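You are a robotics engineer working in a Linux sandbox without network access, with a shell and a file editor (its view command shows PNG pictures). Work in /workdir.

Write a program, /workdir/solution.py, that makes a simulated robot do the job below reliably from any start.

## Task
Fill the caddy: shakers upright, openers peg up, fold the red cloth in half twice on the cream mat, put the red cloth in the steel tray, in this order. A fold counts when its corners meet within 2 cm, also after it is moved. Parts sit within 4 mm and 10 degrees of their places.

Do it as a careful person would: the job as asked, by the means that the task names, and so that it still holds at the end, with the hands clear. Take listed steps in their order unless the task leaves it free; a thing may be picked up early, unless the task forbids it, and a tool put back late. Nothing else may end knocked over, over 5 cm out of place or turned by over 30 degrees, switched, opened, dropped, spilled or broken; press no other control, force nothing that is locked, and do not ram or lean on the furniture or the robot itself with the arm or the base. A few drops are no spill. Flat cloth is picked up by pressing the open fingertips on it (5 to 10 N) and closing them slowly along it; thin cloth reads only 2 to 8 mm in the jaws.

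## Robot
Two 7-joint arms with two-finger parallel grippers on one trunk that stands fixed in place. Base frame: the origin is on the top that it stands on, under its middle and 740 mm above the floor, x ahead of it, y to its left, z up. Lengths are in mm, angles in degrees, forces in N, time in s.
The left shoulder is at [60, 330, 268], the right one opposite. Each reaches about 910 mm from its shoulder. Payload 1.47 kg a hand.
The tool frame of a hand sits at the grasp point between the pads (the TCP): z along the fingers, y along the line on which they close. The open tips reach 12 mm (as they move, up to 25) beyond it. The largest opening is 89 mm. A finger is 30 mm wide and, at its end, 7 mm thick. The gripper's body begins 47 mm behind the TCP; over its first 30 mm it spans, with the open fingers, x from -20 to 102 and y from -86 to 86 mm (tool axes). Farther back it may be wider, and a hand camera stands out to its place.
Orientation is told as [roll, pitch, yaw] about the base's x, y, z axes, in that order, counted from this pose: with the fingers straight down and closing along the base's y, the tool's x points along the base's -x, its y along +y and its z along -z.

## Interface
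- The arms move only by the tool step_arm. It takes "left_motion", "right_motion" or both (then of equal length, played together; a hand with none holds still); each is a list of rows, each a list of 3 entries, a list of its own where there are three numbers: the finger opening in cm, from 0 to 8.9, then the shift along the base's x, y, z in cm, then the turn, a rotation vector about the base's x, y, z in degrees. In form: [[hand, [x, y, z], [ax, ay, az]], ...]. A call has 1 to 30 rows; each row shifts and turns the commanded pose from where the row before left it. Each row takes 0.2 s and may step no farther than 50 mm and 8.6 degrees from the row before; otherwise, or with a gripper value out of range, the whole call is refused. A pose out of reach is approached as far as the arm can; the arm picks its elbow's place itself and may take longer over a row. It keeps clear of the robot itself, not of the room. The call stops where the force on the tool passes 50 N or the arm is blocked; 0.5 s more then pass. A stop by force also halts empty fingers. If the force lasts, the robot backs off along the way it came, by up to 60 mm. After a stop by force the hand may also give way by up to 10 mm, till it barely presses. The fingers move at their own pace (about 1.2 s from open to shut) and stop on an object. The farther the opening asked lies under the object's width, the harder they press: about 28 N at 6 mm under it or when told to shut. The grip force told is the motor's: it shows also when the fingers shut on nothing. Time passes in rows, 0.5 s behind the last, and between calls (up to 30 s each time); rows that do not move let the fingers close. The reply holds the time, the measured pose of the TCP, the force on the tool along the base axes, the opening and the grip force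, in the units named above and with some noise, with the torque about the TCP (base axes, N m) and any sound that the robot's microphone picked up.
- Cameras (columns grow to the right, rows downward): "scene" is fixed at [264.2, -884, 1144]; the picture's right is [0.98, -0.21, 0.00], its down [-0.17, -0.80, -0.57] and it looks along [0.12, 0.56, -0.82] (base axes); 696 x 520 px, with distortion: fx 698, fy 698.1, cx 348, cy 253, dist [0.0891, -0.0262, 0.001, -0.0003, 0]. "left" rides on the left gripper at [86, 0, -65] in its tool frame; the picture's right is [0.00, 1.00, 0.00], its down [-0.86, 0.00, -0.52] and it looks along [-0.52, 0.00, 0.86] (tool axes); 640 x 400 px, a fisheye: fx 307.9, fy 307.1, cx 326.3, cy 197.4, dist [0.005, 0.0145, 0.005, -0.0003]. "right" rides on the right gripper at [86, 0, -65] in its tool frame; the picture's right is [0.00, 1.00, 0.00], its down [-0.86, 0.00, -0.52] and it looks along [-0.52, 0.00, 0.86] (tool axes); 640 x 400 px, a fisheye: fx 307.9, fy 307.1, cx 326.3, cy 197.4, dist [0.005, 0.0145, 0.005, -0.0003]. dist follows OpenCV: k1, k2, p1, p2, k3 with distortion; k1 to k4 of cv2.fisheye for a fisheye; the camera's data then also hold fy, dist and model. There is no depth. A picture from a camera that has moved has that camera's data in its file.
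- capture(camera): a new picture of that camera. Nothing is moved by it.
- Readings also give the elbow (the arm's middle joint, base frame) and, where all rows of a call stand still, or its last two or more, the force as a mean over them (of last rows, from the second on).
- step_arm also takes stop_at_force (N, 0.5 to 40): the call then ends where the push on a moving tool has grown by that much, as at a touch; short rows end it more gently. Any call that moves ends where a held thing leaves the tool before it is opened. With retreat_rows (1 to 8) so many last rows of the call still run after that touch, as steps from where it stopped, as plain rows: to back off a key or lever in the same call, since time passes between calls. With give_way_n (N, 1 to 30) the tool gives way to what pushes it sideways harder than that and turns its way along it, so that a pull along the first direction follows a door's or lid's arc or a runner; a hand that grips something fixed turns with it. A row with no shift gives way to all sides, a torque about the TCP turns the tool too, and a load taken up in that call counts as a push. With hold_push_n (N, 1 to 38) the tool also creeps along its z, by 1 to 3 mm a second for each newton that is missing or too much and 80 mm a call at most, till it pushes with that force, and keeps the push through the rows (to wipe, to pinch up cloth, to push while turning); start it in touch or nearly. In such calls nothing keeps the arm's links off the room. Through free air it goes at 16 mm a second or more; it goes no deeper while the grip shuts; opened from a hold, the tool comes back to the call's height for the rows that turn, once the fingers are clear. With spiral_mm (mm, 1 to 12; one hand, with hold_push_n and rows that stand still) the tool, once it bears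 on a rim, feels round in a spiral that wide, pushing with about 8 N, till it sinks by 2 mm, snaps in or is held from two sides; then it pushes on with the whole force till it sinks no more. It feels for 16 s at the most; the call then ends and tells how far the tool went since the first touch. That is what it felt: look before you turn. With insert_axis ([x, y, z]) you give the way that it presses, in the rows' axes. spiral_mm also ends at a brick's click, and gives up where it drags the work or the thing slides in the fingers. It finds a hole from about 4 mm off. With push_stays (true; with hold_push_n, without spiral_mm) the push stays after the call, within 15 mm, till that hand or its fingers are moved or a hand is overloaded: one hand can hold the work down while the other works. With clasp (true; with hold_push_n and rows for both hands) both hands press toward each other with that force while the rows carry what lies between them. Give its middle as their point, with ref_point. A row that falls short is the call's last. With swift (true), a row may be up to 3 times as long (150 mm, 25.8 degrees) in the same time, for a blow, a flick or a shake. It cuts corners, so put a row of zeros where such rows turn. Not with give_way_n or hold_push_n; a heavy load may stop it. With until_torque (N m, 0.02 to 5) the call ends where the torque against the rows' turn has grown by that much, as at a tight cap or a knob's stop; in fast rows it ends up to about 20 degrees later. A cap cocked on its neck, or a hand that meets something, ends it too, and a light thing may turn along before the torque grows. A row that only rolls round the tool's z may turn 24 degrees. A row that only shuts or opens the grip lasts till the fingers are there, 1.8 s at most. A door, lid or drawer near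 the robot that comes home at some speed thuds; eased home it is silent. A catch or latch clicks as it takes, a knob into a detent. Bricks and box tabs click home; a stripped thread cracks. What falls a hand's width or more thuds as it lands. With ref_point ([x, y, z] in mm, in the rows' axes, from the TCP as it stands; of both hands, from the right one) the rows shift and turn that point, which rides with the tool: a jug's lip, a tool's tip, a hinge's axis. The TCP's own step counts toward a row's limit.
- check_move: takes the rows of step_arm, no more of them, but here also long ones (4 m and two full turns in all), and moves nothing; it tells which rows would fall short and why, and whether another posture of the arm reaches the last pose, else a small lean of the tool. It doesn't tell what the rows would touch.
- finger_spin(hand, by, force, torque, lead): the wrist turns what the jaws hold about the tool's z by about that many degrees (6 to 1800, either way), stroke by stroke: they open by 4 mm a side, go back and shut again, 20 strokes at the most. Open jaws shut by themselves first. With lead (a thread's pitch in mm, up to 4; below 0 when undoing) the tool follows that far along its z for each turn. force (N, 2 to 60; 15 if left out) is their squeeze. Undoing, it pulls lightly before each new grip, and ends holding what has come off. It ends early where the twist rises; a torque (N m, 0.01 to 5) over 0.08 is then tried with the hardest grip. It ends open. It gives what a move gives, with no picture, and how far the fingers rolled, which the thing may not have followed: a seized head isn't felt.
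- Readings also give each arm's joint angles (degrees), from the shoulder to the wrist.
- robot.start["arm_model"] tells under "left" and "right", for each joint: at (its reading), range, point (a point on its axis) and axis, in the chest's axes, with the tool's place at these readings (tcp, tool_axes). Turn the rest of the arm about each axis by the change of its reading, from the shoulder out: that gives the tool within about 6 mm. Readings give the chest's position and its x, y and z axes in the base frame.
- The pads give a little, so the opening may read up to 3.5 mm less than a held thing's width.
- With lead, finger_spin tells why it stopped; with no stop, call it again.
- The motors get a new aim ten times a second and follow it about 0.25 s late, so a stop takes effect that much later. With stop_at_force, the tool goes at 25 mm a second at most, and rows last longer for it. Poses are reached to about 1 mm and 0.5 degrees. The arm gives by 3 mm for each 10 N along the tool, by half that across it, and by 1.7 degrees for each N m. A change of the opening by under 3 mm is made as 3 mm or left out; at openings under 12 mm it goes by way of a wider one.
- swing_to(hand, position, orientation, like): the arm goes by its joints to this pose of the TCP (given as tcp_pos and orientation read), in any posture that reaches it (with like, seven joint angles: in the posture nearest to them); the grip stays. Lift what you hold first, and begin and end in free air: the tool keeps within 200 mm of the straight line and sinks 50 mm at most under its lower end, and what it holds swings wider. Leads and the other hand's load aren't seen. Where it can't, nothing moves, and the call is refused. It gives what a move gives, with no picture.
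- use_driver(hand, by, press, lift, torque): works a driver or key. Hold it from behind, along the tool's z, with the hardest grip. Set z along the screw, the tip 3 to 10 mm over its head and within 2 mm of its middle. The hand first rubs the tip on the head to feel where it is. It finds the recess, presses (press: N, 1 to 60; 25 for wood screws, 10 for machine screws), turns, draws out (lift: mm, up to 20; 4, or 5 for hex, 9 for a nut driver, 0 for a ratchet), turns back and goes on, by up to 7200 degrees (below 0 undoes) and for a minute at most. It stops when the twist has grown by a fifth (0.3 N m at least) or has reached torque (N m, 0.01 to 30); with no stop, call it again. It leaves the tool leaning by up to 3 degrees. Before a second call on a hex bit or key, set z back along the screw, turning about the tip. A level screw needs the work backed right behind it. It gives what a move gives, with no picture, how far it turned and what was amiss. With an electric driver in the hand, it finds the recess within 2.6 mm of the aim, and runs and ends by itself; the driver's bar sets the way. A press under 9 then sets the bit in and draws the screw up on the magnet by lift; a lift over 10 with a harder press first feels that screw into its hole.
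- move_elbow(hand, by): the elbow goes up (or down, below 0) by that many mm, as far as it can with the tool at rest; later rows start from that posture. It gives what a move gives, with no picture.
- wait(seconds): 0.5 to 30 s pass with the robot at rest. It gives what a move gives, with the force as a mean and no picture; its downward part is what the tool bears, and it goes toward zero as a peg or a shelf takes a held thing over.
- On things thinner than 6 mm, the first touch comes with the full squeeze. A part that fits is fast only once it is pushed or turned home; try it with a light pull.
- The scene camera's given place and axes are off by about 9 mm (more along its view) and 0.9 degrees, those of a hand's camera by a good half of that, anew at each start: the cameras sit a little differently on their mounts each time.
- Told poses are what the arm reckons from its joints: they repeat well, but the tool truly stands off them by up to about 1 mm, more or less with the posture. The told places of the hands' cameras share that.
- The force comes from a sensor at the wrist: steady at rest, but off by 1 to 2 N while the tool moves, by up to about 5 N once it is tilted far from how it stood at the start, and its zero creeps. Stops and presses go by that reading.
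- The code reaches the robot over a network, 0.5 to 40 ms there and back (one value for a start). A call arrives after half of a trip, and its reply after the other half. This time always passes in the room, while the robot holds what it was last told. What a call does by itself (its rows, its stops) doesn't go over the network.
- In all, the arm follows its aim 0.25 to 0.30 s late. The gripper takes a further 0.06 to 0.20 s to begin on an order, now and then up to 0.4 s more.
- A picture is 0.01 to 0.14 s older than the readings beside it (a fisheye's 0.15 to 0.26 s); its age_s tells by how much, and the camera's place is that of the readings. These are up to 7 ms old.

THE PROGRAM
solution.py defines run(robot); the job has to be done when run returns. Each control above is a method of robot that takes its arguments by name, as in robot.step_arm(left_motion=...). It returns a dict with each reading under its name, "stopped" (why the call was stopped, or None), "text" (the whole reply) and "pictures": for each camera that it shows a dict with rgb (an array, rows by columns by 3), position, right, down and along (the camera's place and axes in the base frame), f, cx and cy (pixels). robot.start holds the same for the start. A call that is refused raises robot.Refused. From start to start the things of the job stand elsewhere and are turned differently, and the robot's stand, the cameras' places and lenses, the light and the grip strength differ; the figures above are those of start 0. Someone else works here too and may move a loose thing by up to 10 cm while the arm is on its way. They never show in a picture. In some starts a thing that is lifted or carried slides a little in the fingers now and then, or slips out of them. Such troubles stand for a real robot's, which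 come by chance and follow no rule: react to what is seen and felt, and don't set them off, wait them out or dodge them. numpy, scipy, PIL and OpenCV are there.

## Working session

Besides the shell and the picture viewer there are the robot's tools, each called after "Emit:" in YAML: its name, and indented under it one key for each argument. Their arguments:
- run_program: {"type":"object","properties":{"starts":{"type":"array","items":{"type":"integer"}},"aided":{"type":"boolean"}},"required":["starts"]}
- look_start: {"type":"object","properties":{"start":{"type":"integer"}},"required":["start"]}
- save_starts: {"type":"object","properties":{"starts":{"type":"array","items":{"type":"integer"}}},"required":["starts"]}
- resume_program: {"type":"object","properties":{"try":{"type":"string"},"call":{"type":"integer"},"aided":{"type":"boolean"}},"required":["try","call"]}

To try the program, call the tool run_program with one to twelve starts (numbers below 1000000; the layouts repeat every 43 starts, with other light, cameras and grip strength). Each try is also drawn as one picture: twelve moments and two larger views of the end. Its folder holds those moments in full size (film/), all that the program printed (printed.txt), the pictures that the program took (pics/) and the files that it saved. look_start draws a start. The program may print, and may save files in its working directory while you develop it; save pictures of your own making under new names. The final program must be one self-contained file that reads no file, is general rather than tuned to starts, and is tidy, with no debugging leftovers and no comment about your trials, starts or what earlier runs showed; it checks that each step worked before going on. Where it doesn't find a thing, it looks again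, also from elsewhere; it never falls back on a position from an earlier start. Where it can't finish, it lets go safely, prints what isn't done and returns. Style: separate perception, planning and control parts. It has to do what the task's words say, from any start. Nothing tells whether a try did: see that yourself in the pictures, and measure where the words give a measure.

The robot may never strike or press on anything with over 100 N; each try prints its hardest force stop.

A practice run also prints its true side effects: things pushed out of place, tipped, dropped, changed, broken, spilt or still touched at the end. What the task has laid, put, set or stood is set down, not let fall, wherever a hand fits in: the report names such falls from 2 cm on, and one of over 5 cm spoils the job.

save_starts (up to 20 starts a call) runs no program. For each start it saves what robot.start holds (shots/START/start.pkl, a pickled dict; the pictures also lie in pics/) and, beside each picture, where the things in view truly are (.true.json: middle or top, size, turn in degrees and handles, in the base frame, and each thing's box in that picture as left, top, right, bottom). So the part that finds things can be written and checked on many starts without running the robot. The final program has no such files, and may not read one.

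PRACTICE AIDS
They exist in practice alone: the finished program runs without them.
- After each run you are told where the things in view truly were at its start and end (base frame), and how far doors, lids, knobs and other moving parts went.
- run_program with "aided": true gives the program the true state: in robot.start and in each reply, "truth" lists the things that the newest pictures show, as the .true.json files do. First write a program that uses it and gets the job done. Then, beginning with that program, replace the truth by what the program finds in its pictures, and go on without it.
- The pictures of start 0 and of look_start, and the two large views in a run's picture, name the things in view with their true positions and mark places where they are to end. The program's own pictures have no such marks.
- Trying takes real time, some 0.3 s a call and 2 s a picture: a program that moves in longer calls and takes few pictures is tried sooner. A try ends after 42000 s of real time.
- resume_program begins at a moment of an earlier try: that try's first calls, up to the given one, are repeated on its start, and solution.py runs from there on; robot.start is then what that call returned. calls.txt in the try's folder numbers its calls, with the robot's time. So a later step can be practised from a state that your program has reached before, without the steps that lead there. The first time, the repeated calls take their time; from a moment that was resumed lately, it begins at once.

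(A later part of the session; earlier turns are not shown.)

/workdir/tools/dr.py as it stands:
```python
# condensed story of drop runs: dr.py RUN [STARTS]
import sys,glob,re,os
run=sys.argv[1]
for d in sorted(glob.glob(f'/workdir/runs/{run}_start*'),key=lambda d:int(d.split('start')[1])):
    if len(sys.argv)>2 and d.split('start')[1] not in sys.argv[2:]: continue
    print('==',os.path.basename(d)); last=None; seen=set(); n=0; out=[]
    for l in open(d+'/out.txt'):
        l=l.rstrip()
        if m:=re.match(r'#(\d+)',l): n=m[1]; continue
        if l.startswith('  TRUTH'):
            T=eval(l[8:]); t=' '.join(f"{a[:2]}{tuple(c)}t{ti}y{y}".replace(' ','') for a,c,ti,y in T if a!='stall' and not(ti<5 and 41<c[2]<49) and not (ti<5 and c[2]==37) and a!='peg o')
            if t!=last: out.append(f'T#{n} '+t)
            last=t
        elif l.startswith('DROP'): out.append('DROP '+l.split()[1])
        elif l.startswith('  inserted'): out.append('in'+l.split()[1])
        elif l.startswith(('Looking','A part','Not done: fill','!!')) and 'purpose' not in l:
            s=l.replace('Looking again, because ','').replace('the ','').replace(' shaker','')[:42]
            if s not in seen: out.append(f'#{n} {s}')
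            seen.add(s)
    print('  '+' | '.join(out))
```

Emit:
run_program:
  starts: [0,5,7,12,14,22,31,37,39,42,21,16]
  aided: true

```text
start 0: the program ran to its end; ended at 491 s after 223 calls; force stops 0; side effects: none; picture: runs/036_start0/film.png
truly, at the start (base frame, mm): stall caddy middle [351.0, -336.0, 16.0], turned 4.0 degrees; salt shaker middle [154.0, -274.0, 37.0], turned -149.0 degrees; peg opener middle [370.0, -247.0, 9.0], turned -87.0 degrees; mint shaker middle [161.0, -161.0, 37.0], turned 70.0 degrees; peg opener middle [403.0, -177.0, 9.0], turned -82.0 degrees; spice shaker middle [289.0, -251.0, 37.0], turned -92.0 degrees; red cloth middle [421.0, 21.0, 5.0], its own corners [[228.0, 172.0, 5.0], [223.0, -110.0, 6.0], [605.0, -123.0, 5.0], [611.0, 159.0, 5.0]], 100% lying open; cream mat top [429.0, 30.0, 4.0], turned -90.0 degrees; tray top [640.0, -266.0, 4.0], turned -3.0 degrees; steel tray middle [640.0, -266.0, 10.0], turned -3.0 degrees
truly, at the end (base frame, mm): stall caddy middle [351.0, -336.0, 16.0], turned 4.0 degrees; salt shaker middle [252.0, -344.0, 43.0], turned 173.0 degrees; peg opener middle [302.0, -340.0, 47.0], turned 117.0 degrees; mint shaker middle [348.0, -338.0, 43.0], turned -37.0 degrees; peg opener middle [395.0, -334.0, 47.0], turned -18.0 degrees; spice shaker middle [448.0, -331.0, 43.0], turned -98.0 degrees; red cloth middle [421.0, 21.0, 5.0], its own corners [[228.0, 172.0, 5.0], [223.0, -110.0, 6.0], [605.0, -123.0, 5.0], [611.0, 159.0, 5.0]], 100% lying open; cream mat top [429.0, 30.0, 4.0], turned -90.0 degrees; tray top [640.0, -266.0, 4.0], turned -3.0 degrees; steel tray middle [640.0, -266.0, 10.0], turned -3.0 degrees
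Looking again, because dropped on purpose.
Looking again, because dropped on purpose.
Looking again, because the opener has moved.
Looking again, because dropped on purpose.
Not done: folding the cloth and putting it in the tray, because skipped.

start 5: the program ran to its end; ended at 514 s after 245 calls; force stops 0; side effects: none; picture: runs/036_start5/film.png
truly, at the start (base frame, mm): stall caddy middle [278.0, -395.0, 16.0], turned 0.0 degrees; salt shaker middle [130.0, -250.0, 37.0], turned 118.0 degrees; peg opener middle [213.0, -218.0, 9.0], turned -86.0 degrees; mint shaker middle [313.0, -308.0, 37.0], turned -99.0 degrees; peg opener middle [383.0, -227.0, 9.0], turned -86.0 degrees; spice shaker middle [376.0, -291.0, 37.0], turned -57.0 degrees; red cloth middle [387.0, -27.0, 5.0], its own corners [[194.0, 124.0, 5.0], [189.0, -159.0, 6.0], [572.0, -171.0, 5.0], [577.0, 111.0, 5.0]], 100% lying open; cream mat top [379.0, -20.0, 4.0], turned -90.0 degrees; tray top [586.0, -312.0, 4.0], turned 1.0 degrees; steel tray middle [586.0, -312.0, 10.0], turned 1.0 degrees
truly, at the end (base frame, mm): stall caddy middle [278.0, -395.0, 16.0], turned 0.0 degrees; salt shaker middle [178.0, -393.0, 43.0], turned 18.0 degrees; peg opener middle [324.0, -395.0, 47.0], turned 22.0 degrees; mint shaker middle [277.0, -395.0, 43.0], turned 101.0 degrees; peg opener middle [230.0, -394.0, 47.0], turned 22.0 degrees; spice shaker middle [377.0, -394.0, 43.0], turned -57.0 degrees; red cloth middle [387.0, -27.0, 5.0], its own corners [[194.0, 124.0, 5.0], [189.0, -159.0, 6.0], [572.0, -171.0, 5.0], [577.0, 111.0, 5.0]], 100% lying open; cream mat top [379.0, -20.0, 4.0], turned -90.0 degrees; tray top [586.0, -312.0, 4.0], turned 1.0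 degrees; steel tray middle [586.0, -312.0, 10.0], turned 1.0 degrees
Looking again, because dropped on purpose.
Looking again, because dropped on purpose.
Looking again, because there is no clear way for the mint shaker.
Looking again, because dropped on purpose.
Not done: folding the cloth and putting it in the tray, because skipped.

start 7: the program ran to its end; ended at 324 s after 171 calls; force stops 0; side effects: none; picture: runs/036_start7/film.png
truly, at the start (base frame, mm): stall caddy middle [538.0, -341.0, 16.0], turned 46.0 degrees; salt shaker middle [411.0, -357.0, 37.0], turned -125.0 degrees; peg opener middle [358.0, -309.0, 9.0], turned -48.0 degrees; mint shaker middle [368.0, -444.0, 37.0], turned 130.0 degrees; peg opener middle [447.0, -216.0, 9.0], turned -50.0 degrees; spice shaker middle [529.0, -228.0, 37.0], turned -153.0 degrees; red cloth middle [342.0, -23.0, 5.0], its own corners [[99.0, -54.0, 5.0], [297.0, -256.0, 6.0], [575.0, 7.0, 5.0], [377.0, 209.0, 5.0]], 100% lying open; cream mat top [353.0, -29.0, 4.0], turned -45.0 degrees; tray top [705.0, -90.0, 4.0], turned 44.0 degrees; steel tray middle [705.0, -90.0, 10.0], turned 44.0 degrees
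truly, at the end (base frame, mm): stall caddy middle [538.0, -341.0, 16.0], turned 46.0 degrees; salt shaker middle [469.0, -414.0, 43.0], turned -130.0 degrees; peg opener middle [570.0, -309.0, 47.0], turned 59.0 degrees; mint shaker middle [538.0, -343.0, 43.0], turned 116.0 degrees; peg opener middle [505.0, -376.0, 47.0], turned -23.0 degrees; spice shaker middle [606.0, -273.0, 43.0], turned -176.0 degrees; red cloth middle [342.0, -23.0, 5.0], its own corners [[99.0, -54.0, 5.0], [297.0, -256.0, 6.0], [575.0, 7.0, 5.0], [377.0, 209.0, 5.0]], 100% lying open; cream mat top [353.0, -29.0, 4.0], turned -45.0 degrees; tray top [705.0, -90.0, 4.0], turned 44.0 degrees; steel tray middle [705.0, -90.0, 10.0], turned 44.0 degrees
Looking again, because dropped on purpose.
Looking again, because dropped on purpose.
Looking again, because dropped on purpose.
Not done: folding the cloth and putting it in the tray, because skipped.

start 12: the program ran to its end; ended at 340 s after 170 calls; force stops 0; side effects: none; picture: runs/036_start12/film.png
truly, at the start (base frame, mm): stall caddy middle [421.0, -384.0, 16.0], turned 37.0 degrees; salt shaker middle [223.0, -331.0, 37.0], turned -115.0 degrees; peg opener middle [307.0, -285.0, 9.0], turned -51.0 degrees; mint shaker middle [310.0, -354.0, 37.0], turned 38.0 degrees; peg opener middle [399.0, -234.0, 9.0], turned -46.0 degrees; spice shaker middle [478.0, -192.0, 37.0], turned -29.0 degrees; red cloth middle [276.0, -45.0, 5.0], its own corners [[33.0, -82.0, 5.0], [235.0, -279.0, 6.0], [507.0, -10.0, 5.0], [306.0, 187.0, 5.0]], 100% lying open; cream mat top [282.0, -29.0, 4.0], turned -45.0 degrees; tray top [627.0, -90.0, 4.0], turned 45.0 degrees; steel tray middle [627.0, -90.0,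 10.0], turned 45.0 degrees
truly, at the end (base frame, mm): stall caddy middle [421.0, -384.0, 16.0], turned 37.0 degrees; salt shaker middle [341.0, -446.0, 43.0], turned -158.0 degrees; peg opener middle [454.0, -357.0, 47.0], turned -165.0 degrees; mint shaker middle [417.0, -386.0, 43.0], turned 5.0 degrees; peg opener middle [379.0, -414.0, 47.0], turned 60.0 degrees; spice shaker middle [500.0, -325.0, 43.0], turned -32.0 degrees; red cloth middle [276.0, -45.0, 5.0], its own corners [[33.0, -82.0, 5.0], [235.0, -279.0, 6.0], [507.0, -10.0, 5.0], [306.0, 187.0, 5.0]], 100% lying open; cream mat top [282.0, -29.0, 4.0], turned -45.0 degrees; tray top [627.0, -90.0, 4.0], turned 45.0 degrees
Looking again, because dropped on purpose.
Looking again, because dropped on purpose.
Looking again, because dropped on purpose.
Not done: folding the cloth and putting it in the tray, because skipped.

start 14: the program ran to its end; ended at 459 s after 218 calls; force stops 0; side effects: none; picture: runs/036_start14/film.png
truly, at the start (base frame, mm): stall caddy middle [275.0, -341.0, 16.0], turned -4.0 degrees; salt shaker middle [131.0, -183.0, 37.0], turned 93.0 degrees; peg opener middle [237.0, -190.0, 9.0], turned -88.0 degrees; mint shaker middle [123.0, -12.0, 37.0], turned -44.0 degrees; peg opener middle [357.0, -197.0, 9.0], turned -112.0 degrees; spice shaker middle [231.0, -244.0, 37.0], turned 91.0 degrees; red cloth middle [380.0, 30.0, 5.0], its own corners [[185.0, 179.0, 5.0], [183.0, -104.0, 6.0], [566.0, -113.0, 5.0], [569.0, 170.0, 5.0]], 100% lying open; cream mat top [379.0, 30.0, 4.0], turned -90.0 degrees; tray top [588.0, -276.0, 4.0], turned 0.0 degrees; steel tray middle [588.0, -276.0, 10.0], turned 0.0 degrees
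truly, at the end (base frame, mm): stall caddy middle [275.0, -341.0, 16.0], turned -4.0 degrees; salt shaker middle [176.0, -335.0, 43.0], turned 39.0 degrees; peg opener middle [224.0, -337.0, 47.0], turned 18.0 degrees; mint shaker middle [272.0, -341.0, 43.0], turned 175.0 degrees; peg opener middle [318.0, -345.0, 47.0], turned -116.0 degrees; spice shaker middle [373.0, -350.0, 43.0], turned 40.0 degrees; red cloth middle [381.0, 30.0, 5.0], its own corners [[186.0, 177.0, 5.0], [185.0, -103.0, 6.0], [566.0, -113.0, 5.0], [569.0, 170.0, 5.0]], 100% lying open; cream mat top [379.0, 30.0, 4.0], turned -90.0 degrees; tray top [588.0, -276.0, 4.0], turned 0.0 degrees; steel tray middle [588.0, -276.0, 10.0], turned 0.0 degrees
Looking again, because dropped on purpose.
Looking again, because dropped on purpose.
Looking again, because the opener has moved.
Looking again, because dropped on purpose.
Not done: folding the cloth and putting it in the tray, because skipped.

start 22: the program ran to its end; ended at 383 s after 195 calls; force stops 0; side effects: none; picture: runs/036_start22/film.png
truly, at the start (base frame, mm): stall caddy middle [293.0, -438.0, 16.0], turned -171.0 degrees; salt shaker middle [312.0, -320.0, 37.0], turned -100.0 degrees; peg opener middle [250.0, -263.0, 9.0], turned -92.0 degrees; mint shaker middle [205.0, -329.0, 37.0], turned 113.0 degrees; peg opener middle [394.0, -271.0, 9.0], turned -86.0 degrees; spice shaker middle [410.0, -333.0, 37.0], turned -110.0 degrees; red cloth middle [424.0, -65.0, 5.0], its own corners [[224.0, 76.0, 5.0], [233.0, -206.0, 6.0], [615.0, -200.0, 5.0], [607.0, 82.0, 5.0]], 100% lying open; cream mat top [429.0, -70.0, 4.0], turned -90.0 degrees; tray top [616.0, -355.0, 4.0], turned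 0.0 degrees
truly, at the end (base frame, mm): stall caddy middle [293.0, -438.0, 16.0], turned -171.0 degrees; salt shaker middle [392.0, -422.0, 43.0], turned -112.0 degrees; peg opener middle [344.0, -429.0, 47.0], turned 32.0 degrees; mint shaker middle [297.0, -438.0, 43.0], turned 126.0 degrees; peg opener middle [251.0, -445.0, 47.0], turned 32.0 degrees; spice shaker middle [196.0, -454.0, 43.0], turned -150.0 degrees; red cloth middle [424.0, -65.0, 5.0], its own corners [[224.0, 76.0, 5.0], [233.0, -206.0, 6.0], [615.0, -200.0, 5.0], [607.0, 82.0, 5.0]], 100% lying open; cream mat top [429.0, -70.0, 4.0], turned -90.0 degrees; tray top [616.0, -355.0, 4.0], turned 0.0 degrees; steel tray middle [616.0, -355.0, 10.0], turned 0.0 degrees
Looking again, because dropped on purpose.
Looking again, because dropped on purpose.
Looking again, because dropped on purpose.
Looking again, because a move was stopped: stopped in row 5 (right hand): the held thing left the tool; the commanded pose is now the measured one.
Not done: folding the cloth and putting it in the tray, because skipped.

start 31: the program ran to its end; ended at 432 s after 214 calls; force stops 0; side effects: none; picture: runs/036_start31/film.png
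truly, at the start (base frame, mm): stall caddy middle [339.0, -325.0, 16.0], turned 0.0 degrees; salt shaker middle [258.0, -244.0, 37.0], turned -84.0 degrees; peg opener middle [343.0, -259.0, 9.0], turned -91.0 degrees; mint shaker middle [158.0, -207.0, 37.0], turned -11.0 degrees; peg opener middle [386.0, -171.0, 9.0], turned -84.0 degrees; spice shaker middle [436.0, -231.0, 37.0], turned -78.0 degrees; red cloth middle [414.0, 28.0, 5.0], its own corners [[219.0, 176.0, 5.0], [218.0, -107.0, 6.0], [601.0, -114.0, 5.0], [602.0, 169.0, 5.0]], 100% lying open; cream mat top [429.0, 30.0, 4.0], turned -90.0 degrees; tray top [629.0, -266.0, 4.0], turned -3.0 degrees; steel tray middle [629.0, -266.0, 10.0], turned -3.0 degrees
truly, at the end (base frame, mm): stall caddy middle [339.0, -328.0, 16.0], turned 0.0 degrees; salt shaker middle [241.0, -330.0, 43.0], turned -92.0 degrees; peg opener middle [385.0, -328.0, 47.0], turned 23.0 degrees; mint shaker middle [337.0, -330.0, 43.0], turned -58.0 degrees; peg opener middle [290.0, -329.0, 47.0], turned 23.0 degrees; spice shaker middle [438.0, -329.0, 43.0], turned -40.0 degrees; red cloth middle [414.0, 28.0, 5.0], its own corners [[219.0, 176.0, 5.0], [218.0, -107.0, 6.0], [601.0, -114.0, 5.0], [602.0, 169.0, 5.0]], 100% lying open; cream mat top [429.0, 30.0, 4.0], turned -90.0 degrees; tray top [629.0, -266.0, 4.0], turned -3.0 degrees; steel tray middle [629.0, -266.0, 10.0], turned -3.0 degrees
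Looking again, because dropped on purpose.
Looking again, because a move was stopped: stopped in row 7 (right hand): the held thing left the tool; the commanded pose is now the measured one.
Looking again, because dropped on purpose.
Looking again, because dropped on purpose.
  rim slide 3.4
  rim 1 0 0 [ 0.  -0.  23.9]
Not done: folding the cloth and putting it in the tray, because skipped.

start 37: the program ran to its end; ended at 516 s after 247 calls; force stops 0; side effects: none; picture: runs/036_start37/film.png
truly, at the start (base frame, mm): stall caddy middle [310.0, -337.0, 16.0], turned 0.0 degrees; salt shaker middle [273.0, -241.0, 37.0], turned 83.0 degrees; peg opener middle [234.0, -180.0, 9.0], turned -99.0 degrees; mint shaker middle [353.0, -231.0, 37.0], turned 21.0 degrees; peg opener middle [367.0, -173.0, 9.0], turned -97.0 degrees; spice shaker middle [445.0, -250.0, 37.0], turned -160.0 degrees; red cloth middle [416.0, 29.0, 5.0], its own corners [[217.0, 172.0, 5.0], [223.0, -110.0, 6.0], [606.0, -108.0, 5.0], [600.0, 174.0, 5.0]], 100% lying open; cream mat top [429.0, 30.0, 4.0], turned -90.0 degrees; tray top [629.0, -257.0, 4.0], turned 0.0 degrees; steel tray middle [629.0, -257.0, 10.0], turned 0.0 degrees
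truly, at the end (base frame, mm): stall caddy middle [310.0, -337.0, 16.0], turned 0.0 degrees; salt shaker middle [211.0, -338.0, 43.0], turned 43.0 degrees; peg opener middle [259.0, -338.0, 47.0], turned 113.0 degrees; mint shaker middle [306.0, -339.0, 43.0], turned 180.0 degrees; peg opener middle [354.0, -339.0, 47.0], turned 23.0 degrees; spice shaker middle [408.0, -337.0, 43.0], turned -159.0 degrees; red cloth middle [416.0, 29.0, 5.0], its own corners [[217.0, 172.0, 5.0], [223.0, -110.0, 6.0], [606.0, -108.0, 5.0], [600.0, 174.0, 5.0]], 100% lying open; cream mat top [429.0, 30.0, 4.0], turned -90.0 degrees; tray top [629.0, -257.0, 4.0], turned 0.0 degrees; steel tray middle [629.0, -257.0, 10.0], turned 0.0 degrees
Looking again, because dropped on purpose.
Looking again, because dropped on purpose.
Looking again, because there is no clear way for the opener.
Looking again, because there is no clear way for the opener.
Not done: folding the cloth and putting it in the tray, because skipped.

start 39: the program ran to its end; ended at 444 s after 227 calls; force stops 0; side effects: none; picture: runs/036_start39/film.png
truly, at the start (base frame, mm): stall caddy middle [300.0, -377.0, 16.0], turned -174.0 degrees; salt shaker middle [139.0, -200.0, 37.0], turned -164.0 degrees; peg opener middle [273.0, -231.0, 9.0], turned -91.0 degrees; mint shaker middle [249.0, -295.0, 37.0], turned -32.0 degrees; peg opener middle [401.0, -212.0, 9.0], turned -89.0 degrees; spice shaker middle [404.0, -282.0, 37.0], turned -90.0 degrees; red cloth middle [444.0, -26.0, 5.0], its own corners [[251.0, 124.0, 5.0], [246.0, -158.0, 6.0], [629.0, -170.0, 5.0], [634.0, 112.0, 5.0]], 100% lying open; cream mat top [429.0, -20.0, 4.0], turned -90.0 degrees; tray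 top [633.0, -320.0, 4.0], turned -2.0 degrees; steel tray middle [633.0, -320.0, 10.0], turned -2.0 degrees
truly, at the end (base frame, mm): stall caddy middle [300.0, -377.0, 16.0], turned -174.0 degrees; salt shaker middle [399.0, -368.0, 43.0], turned 116.0 degrees; peg opener middle [349.0, -371.0, 47.0], turned 28.0 degrees; mint shaker middle [302.0, -378.0, 43.0], turned -47.0 degrees; peg opener middle [257.0, -383.0, 47.0], turned 28.0 degrees; spice shaker middle [203.0, -389.0, 43.0], turned -95.0 degrees; red cloth middle [444.0, -26.0, 5.0], its own corners [[251.0, 124.0, 5.0], [246.0, -158.0, 6.0], [629.0, -170.0, 5.0], [634.0, 112.0, 5.0]], 100% lying open; cream mat top [429.0, -20.0, 4.0], turned -90.0 degrees; tray top [633.0, -320.0, 4.0], turned -2.0 degrees; steel tray middle [633.0, -320.0, 10.0], turned -2.0 degrees
Looking again, because dropped on purpose.
Looking again, because dropped on purpose.
Looking again, because a move was stopped: stopped in row 5 (right hand): the held thing left the tool; the commanded pose is now the measured one.
Looking again, because dropped on purpose.
  rim slide 2.1
  rim 1 0 0 [ 0.2  0.1 25.4]
  rim 1 2 0 [ 0.8 -2.  25. ]
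  rim 1 -2 0 [-0.2  1.8 25.8]
Not done: folding the cloth and putting it in the tray, because skipped.

start 42: the program ran to its end; ended at 423 s after 203 calls; force stops 0; side effects: none; picture: runs/036_start42/film.png
truly, at the start (base frame, mm): stall caddy middle [329.0, -327.0, 16.0], turned 2.0 degrees; salt shaker middle [277.0, -239.0, 37.0], turned -7.0 degrees; peg opener middle [249.0, -176.0, 9.0], turned -102.0 degrees; mint shaker middle [143.0, -175.0, 37.0], turned 109.0 degrees; peg opener middle [364.0, -167.0, 9.0], turned -91.0 degrees; spice shaker middle [362.0, -240.0, 37.0], turned -90.0 degrees; red cloth middle [430.0, 30.0, 5.0], its own corners [[235.0, 179.0, 5.0], [233.0, -104.0, 6.0], [616.0, -113.0, 5.0], [619.0, 170.0, 5.0]], 100% lying open; cream mat top [429.0, 30.0, 4.0], turned -90.0 degrees; tray top [626.0, -259.0, 4.0], turned -1.0 degrees; steel tray middle [626.0, -259.0, 10.0], turned -1.0 degrees
truly, at the end (base frame, mm): stall caddy middle [329.0, -327.0, 16.0], turned 2.0 degrees; salt shaker middle [230.0, -332.0, 43.0], turned 8.0 degrees; peg opener middle [374.0, -327.0, 47.0], turned 70.0 degrees; mint shaker middle [327.0, -327.0, 43.0], turned 50.0 degrees; peg opener middle [280.0, -327.0, 47.0], turned 24.0 degrees; spice shaker middle [426.0, -324.0, 43.0], turned -95.0 degrees; red cloth middle [430.0, 30.0, 5.0], its own corners [[235.0, 179.0, 5.0], [233.0, -104.0, 6.0], [616.0, -113.0, 5.0], [619.0, 170.0, 5.0]], 100% lying open; cream mat top [429.0, 30.0, 4.0], turned -90.0 degrees; tray top [626.0, -259.0, 4.0], turned -1.0 degrees; steel tray middle [626.0, -259.0, 10.0], turned -1.0 degrees
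Looking again, because dropped on purpose.
Looking again, because dropped on purpose.
Looking again, because the spice shaker has moved.
Looking again, because dropped on purpose.
Not done: folding the cloth and putting it in the tray, because skipped.

start 21: the program ran to its end; ended at 460 s after 233 calls; force stops 0; side effects: none; picture: runs/036_start21/film.png
truly, at the start (base frame, mm): stall caddy middle [271.0, -387.0, 16.0], turned 0.0 degrees; salt shaker middle [49.0, -204.0, 37.0], turned -24.0 degrees; peg opener middle [198.0, -228.0, 9.0], turned -88.0 degrees; mint shaker middle [252.0, -312.0, 37.0], turned -89.0 degrees; peg opener middle [349.0, -221.0, 9.0], turned -87.0 degrees; spice shaker middle [335.0, -276.0, 37.0], turned -92.0 degrees; red cloth middle [396.0, -13.0, 5.0], its own corners [[199.0, 133.0, 5.0], [201.0, -150.0, 6.0], [584.0, -153.0, 5.0], [582.0, 130.0, 5.0]], 100% lying open; cream mat top [379.0, -20.0, 4.0], turned -90.0 degrees; tray top [581.0, -305.0, 4.0], turned 6.0 degrees; steel tray middle [581.0, -305.0, 10.0], turned 6.0 degrees
truly, at the end (base frame, mm): stall caddy middle [271.0, -386.0, 16.0], turned 0.0 degrees; salt shaker middle [170.0, -385.0, 43.0], turned -118.0 degrees; peg opener middle [221.0, -384.0, 47.0], turned 23.0 degrees; mint shaker middle [269.0, -386.0, 43.0], turned -87.0 degrees; peg opener middle [315.0, -384.0, 47.0], turned 22.0 degrees; spice shaker middle [368.0, -385.0, 43.0], turned -116.0 degrees; red cloth middle [396.0, -13.0, 5.0], its own corners [[199.0, 133.0, 5.0], [201.0, -150.0, 6.0], [584.0, -153.0, 5.0], [582.0, 130.0, 5.0]], 100% lying open; cream mat top [379.0, -20.0, 4.0], turned -90.0 degrees; tray top [581.0, -305.0, 4.0],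 turned 6.0 degrees; steel tray middle [581.0, -305.0, 10.0], turned 6.0 degrees
Looking again, because dropped on purpose.
Looking again, because dropped on purpose.
Looking again, because dropped on purpose.
Looking again, because the opener has moved.
Looking again, because a move was refused: it found no way there; nothing moved.
Not done: folding the cloth and putting it in the tray, because skipped.

start 16: the program ran to its end; ended at 834 s after 367 calls; force stops 0; side effects: none; picture: runs/036_start16/film.png
truly, at the start (base frame, mm): stall caddy middle [334.0, -333.0, 16.0], turned 5.0 degrees; salt shaker middle [247.0, -253.0, 37.0], turned 14.0 degrees; peg opener middle [212.0, -174.0, 9.0], turned -118.0 degrees; mint shaker middle [82.0, -167.0, 37.0], turned -36.0 degrees; peg opener middle [406.0, -193.0, 9.0], turned -89.0 degrees; spice shaker middle [326.0, -237.0, 37.0], turned -90.0 degrees; red cloth middle [446.0, 32.0, 5.0], its own corners [[251.0, 180.0, 5.0], [250.0, -103.0, 6.0], [633.0, -110.0, 5.0], [634.0, 173.0, 5.0]], 100% lying open; cream mat top [429.0, 30.0, 4.0], turned -90.0 degrees; tray top [633.0, -263.0, 4.0], turned 1.0 degrees; steel tray middle [633.0, -263.0, 10.0], turned 1.0 degrees
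truly, at the end (base frame, mm): stall caddy middle [347.0, -333.0, 16.0], turned 5.0 degrees; salt shaker middle [179.0, -350.0, 18.0], turned -80.0 degrees; peg opener middle [297.0, -336.0, 47.0], turned 167.0 degrees; mint shaker middle [343.0, -332.0, 43.0], turned -100.0 degrees; peg opener middle [391.0, -328.0, 47.0], turned 28.0 degrees; spice shaker middle [444.0, -323.0, 43.0], turned -105.0 degrees; red cloth middle [446.0, 32.0, 5.0], its own corners [[251.0, 180.0, 5.0], [250.0, -103.0, 6.0], [633.0, -110.0, 5.0], [634.0, 173.0, 5.0]], 100% lying open; cream mat top [429.0, 30.0, 4.0], turned -90.0 degrees; tray top [633.0, -263.0, 4.0], turned 1.0 degrees; steel tray middle [633.0, -263.0, 10.0], turned 1.0 degrees
Looking again, because dropped on purpose.
Looking again, because the salt shaker was not found.
Looking again, because the salt shaker is not where it was.
Looking again, because dropped on purpose.
Looking again, because there is no clear way for the opener.
Looking again, because the hand cannot get at the salt shaker.
Looking again, because the hand cannot get at the salt shaker.
Looking again, because the hand cannot get at the salt shaker.
Looking again, because the hand cannot get at the
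```

```bash
cd /workdir && ls runs | tail -14 && python3 tools/dr.py 036 16 | cut -c1-220 | head -90
```

```text
035_start5
035_start7
036_start0
036_start12
036_start14
036_start16
036_start21
036_start22
036_start31
036_start37
036_start39
036_start42
036_start5
036_start7
== 036_start16
  DROP salt | T#63 sa(176,-342,50)t44y-54 | #63 salt was not found. | T#76 sa(177,-343,45)t49y-59 | #83 salt is not where it was. | T#100 sa(179,-350,18)t90y-80 | in2 | in4 | DROP opener | #171 there is no clear way for 
```

```bash
cd /workdir && wc -l src/* && cat src/60_caddy*
```

```text
    19 src/00_head.py
    72 src/02_geometry.py
   119 src/05_things.py
   180 src/20_camera.py
   373 src/25_find.py
   243 src/30_arm.py
   238 src/35_plan.py
   278 src/37_fold.py
   136 src/40_rig.py
   140 src/50_scout.py
   223 src/60_caddy.py
   171 src/70_cloth.py
    27 src/90_run.py
  2219 total


# ---------------------------------------------------------------- control: filling the caddy

RIGHT = ("right",)
DEPTH = CADDY_TOP - CADDY_FLOOR
# Where the hole is felt for, along and across the hand: a part may have slid in the fingers.
PROBES = ((0, 0), (2, 0), (-2, 0), (4, 0), (-4, 0), (0, 1.6), (0, -1.6), (6, 0), (-6, 0))


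class CaddyFiller:
    """Puts the shakers and then the openers into their holes with the right hand."""

    def __init__(self, rig, scout):
        self.rig, self.scout, self.room, self.arm = rig, scout, scout.room, rig.arms["right"]
        self.load = None        # the held part, in the tool frame
        self.grip = None        # that is being tried
        self.missed = None      # the part that last seemed gone at the look just before the grip

    def fill(self, pictures):
        """Fills the caddy, going by the pictures until something turns out to be elsewhere."""
        for attempt in range(16):
            try:
                if attempt:
                    self.rig.rise("right", HOVER)
                    self.scout.find_parts_anew()
                else:
                    self.scout.find_parts(pictures)
                for _ in range(2 * len(HOLES)):
                    if len(self.room.filled) < len(HOLES):
                        self.move_part()
                self.scout.check_caddy()
                if len(self.room.filled) == len(HOLES):
                    return
                print("A part is not in its hole: looking for it.")
            except Failure as failure:
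                print(f"Looking again, because {failure}.")
                if self.grip is not None:
                    self.room.shunned, self.grip = (*self.room.shunned, self.grip), None
        raise Failure("not every part got into its hole")

    def move_part(self):
        hole, part, goal, transfer = self.approach()
        try:
            self.take(part, transfer.grip)
            if goal.in_caddy:
                self.insert(hole, transfer.seat)
                self.room.filled |= {hole}
            else:
                self.set_down(transfer.seat.carrying(self.load.foot, goal.foot))
                self.room.loose += (goal,)
        except Failure:
            if self.holds():
                self.put_back(transfer.grip)
            raise
        finally:
            if self.load is not None:
                self.release()
        self.grip = None

    def choose(self):
        """The next hole, its part, where that goes now and how. Shakers come before openers."""
        goals = {hole: seated(self.room.caddy, hole) for hole in range(len(HOLES)) if hole not in self.room.filled}
        holes = sorted(goals, key=lambda hole: np.linalg.norm(goals[hole].foot - self.arm.shoulder))
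        for openers in (False, True):
            jobs = [(hole, part) for hole in holes for part in self.room.loose
                    if part.kind is goals[hole].kind and (part.kind is OPENER) == openers]
            plans = []
            for hole, part in jobs:
                if (transfer := plan_transfer(self.arm, self.room, part, goals[hole])) is not None:
                    plans.append((hole, part, goals[hole], transfer))
                    if transfer.cost < EASY:
                        return plans[-1]
            for hole, part in jobs:
                if (shunt := plan_shunt(self.arm, self.room, part, goals[hole])) is not None:
                    plans.append((hole, part, *shunt))
                    break
            if plans:
                return min(plans, key=lambda plan: plan[3].cost)
        raise Failure(f"the hand cannot get at the {goals[holes[0]].kind.name}")

    def approach(self):
        """Brings the open hand over the next part and measures it from there."""
        for _ in range(4):
            hole, part, goal, transfer = self.choose()
            self.grip = transfer.grip
            self.rig.travel("right", self.room, transfer.grip.at_height(HOVER), transfer.joints, transfer.opening)
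            seen = self.measure(part)
            print("  seen", part.kind.name, part.foot.round(1), seen and (seen.foot.round(1), round(float(bearing(seen.axis) - bearing(part.axis)), 1)))
            if seen is None:
                break
            self.room.loose = (*self.room.without(part).loose, seen)
            turn = wrap(bearing(seen.axis) - bearing(part.axis))
            if np.linalg.norm(seen.middle - part.middle) < 8 and abs(turn) < 12:
                grip = replace(transfer.grip, yaw=transfer.grip.yaw + turn).carrying(transfer.grip.to_tool(part.foot), seen.foot)
                return hole, seen, goal, replace(transfer, grip=grip)
        raise Failure(f"the {part.kind.name} is not where it was")

    def measure(self, part):
        """Measures a part from here and, if a glare spoils that, from beside here."""
        hover = self.rig.pose("right")
        asides = [hover.moved(heading(hover.yaw + turn) * 60) for turn in (90, -90, 0, 180)]
        pictures = [self.scout.look()]
        seen = measure_part(pictures, part)
        for pose in [pose for pose in asides if passable(self.arm, self.room, self.rig.joints("right"), straight(
                hover, pose), self.rig.opening["right"], 10.0) is not None][:2]:
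            if seen is None:
                self.rig.move({"right": [pose]}, still=1)
                pictures.append(self.scout.look())
                seen = measure_part(pictures, part)
        return seen

    def holds(self):
        return self.load is not None and -4.5 < self.rig.width("right") - self.load.width < 2.5

    def take(self, part, grip):
        rig = self.rig
        rig.move({"right": [grip.at_height(HOVER), grip.moved(UP * (45 if part.upright else 25))]}, still=1)
        seen, score = fit_part([self.scout.look()], part, (4.0, 2.0))
        print("  again", round(score, 2), (seen.middle - part.middle).round(1))
        found_again = self.missed is not None and np.linalg.norm(self.missed.middle - part.middle) < 4
        least, reach = (0.25, 9) if part.upright or part.kind is OPENER else (0.12, 14)      # a lying shaker shows little
        if not found_again and (score < least or np.linalg.norm(seen.middle - part.middle) > reach):
            self.missed = part
            raise Failure(f"the {part.kind.name} has moved")
        if rig.feel("right", [grip, grip], 9.0):
            raise Failure(f"the fingers met something on the way to the {part.kind.name}")
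        if np.linalg.norm(rig.pose("right").point - grip.point) > 4:
            raise Failure(f"the hand does not get to the {part.kind.name}")
        rig.grip(RIGHT, part.held_in(grip).width - 8)
        self.load = part.held_in(rig.pose("right"))
        if not self.holds():
            raise Failure(f"the {part.kind.name} is not between the fingers")
        self.room.loose = self.room.without(part).loose

    def carry(self, plan_way, seat):
        room = replace(self.room, allowance=1.5)
        way = plan_way(self.arm, room, self.load, self.rig.pose("right"), self.rig.joints("right"), seat)
        if way is None:
            raise Failure(f"there is no clear way for the {self.load.kind.name}")
        self.rig.move({"right": way}, step=30.0, still=2)
        if not self.holds():
            raise Failure(f"the {self.load.kind.name} slipped out of the fingers")

    def sight(self, hole, seat):
        """Carries the part to where its hole is in view, and tells the seat as measured from there."""
        room = self.room
        for _ in range(3):
            seat = seat.carrying(self.load.foot, seated(room.caddy, hole).foot)
            self.carry(plan_sighting, seat)
            pictures, held = [self.scout.look()], [self.load.carried_by(self.rig.pose("right"))]
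            caddy, share = fit_caddy(pictures, room.caddy, room.filled, held)
            print("  caddy", caddy.middle.round(1), round(caddy.angle, 1), "share", round(share, 2), "shift", (seated(caddy, hole).foot - seated(room.caddy, hole).foot).round(1))
            if share > 0.55 or (share > 0.33 and np.linalg.norm(caddy.middle - room.caddy.middle) < 3.5):
                room.caddy = caddy
                return seat.carrying(self.load.foot, seated(caddy, hole).foot)
            if (caddy := find_caddy(pictures, room.filled, held)) is None:
                break
            seat, room.caddy = replace(seat, yaw=seat.yaw + wrap(caddy.angle - room.caddy.angle)), caddy
        raise Failure("the caddy is not where it was")

    def insert(self, hole, seat):
        """Lowers the held part to the floor of its hole, and tries beside there if it meets the rim."""
        rig = self.rig
        seat = self.sight(hole, seat)
        self.carry(plan_lowering, seat)
        if self.sinks(seat):
            print("  inserted", hole, (rig.pose("right").point - seat.point).round(1))
            return
        seat = self.felt_seat(seat)
        for along, across in PROBES:
            aim = seat.moved(heading(seat.yaw) * along + heading(seat.yaw + 90) * across)
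            raised = rig.pose("right").moved(UP * 6)
            rig.move({"right": [raised, aim.at_height(raised.point[2])]})
            if self.sinks(aim):
                print("  inserted", hole, (rig.pose("right").point - seat.point).round(1))
                return
            print("  rim", hole, along, across, (rig.pose("right").point - seat.point).round(1))
        rig.move({"right": [rig.pose("right").moved(UP * (DEPTH + 8))]}, step=20.0)
        raise Failure(f"the {self.load.kind.name} does not go into its hole")

    def felt_seat(self, seat):
        """The seat by the feel of the caddy's top beside the hole: the part may have slid down in the fingers."""
        above = self.rig.pose("right").moved(UP * (DEPTH + 8))
        beside = above.moved(heading(seat.yaw + 90) * 5)
        self.rig.move({"right": [above, beside]}, step=20.0)
        self.rig.feel("right", [beside.at_height(seat.point[2] + DEPTH - 4)], 4.0, step=2.0)
        slide = UP * (self.rig.pose("right").point[2] - DEPTH - seat.point[2])
        print("  rim slide", slide[2].round(1))
        self.load = replace(self.load, foot=self.load.foot - slide @ seat.axes)
        return seat.moved(slide)

    def sinks(self, seat):
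        """Lowers the held part until it meets something; tells whether that is the floor of its hole."""
        heights = [*np.arange(DEPTH + 8, DEPTH - 5, -1.7), *np.arange(DEPTH - 8, 3, -4.0), *np.arange(3, -14, -2.0)]
        for _ in range(2):
            now = self.rig.pose("right").point[2] - seat.point[2]
            self.rig.feel("right", [seat.moved(UP * height) for height in heights if height < now], 4.0)
            if not self.holds():
                raise Failure(f"the {self.load.kind.name} slipped out of the fingers")
            if self.rig.pose("right").point[2] < seat.point[2] + DEPTH / 2:
                return True
        return False

    def set_down(self, seat):
        self.carry(plan_lowering, seat)
        self.rig.feel("right", [seat.moved(UP * 10), seat.moved(-UP * 3)], 4.0, step=3.0)

    def put_back(self, grip):
        """Sets the held part down where it was, or else right under the hand."""
        try:
            self.set_down(grip)
        except Failure:
            self.rig.feel("right", [self.rig.pose("right").at_height(20.0)], 4.0)

    def release(self):
        """Lets go and draws the fingers back and up."""
        width, self.load = self.load.width, None
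        pose = self.rig.pose("right").moved(UP * 1.0)
        self.rig.move({"right": [pose]})
        self.rig.grip(RIGHT, min(max(width, self.rig.width("right")) + 9, WIDEST))
        self.rig.move({"right": [pose.moved(-pose.axes[:, 2] * 25)]}, step=25.0)
        self.rig.rise("right", HOVER)
```

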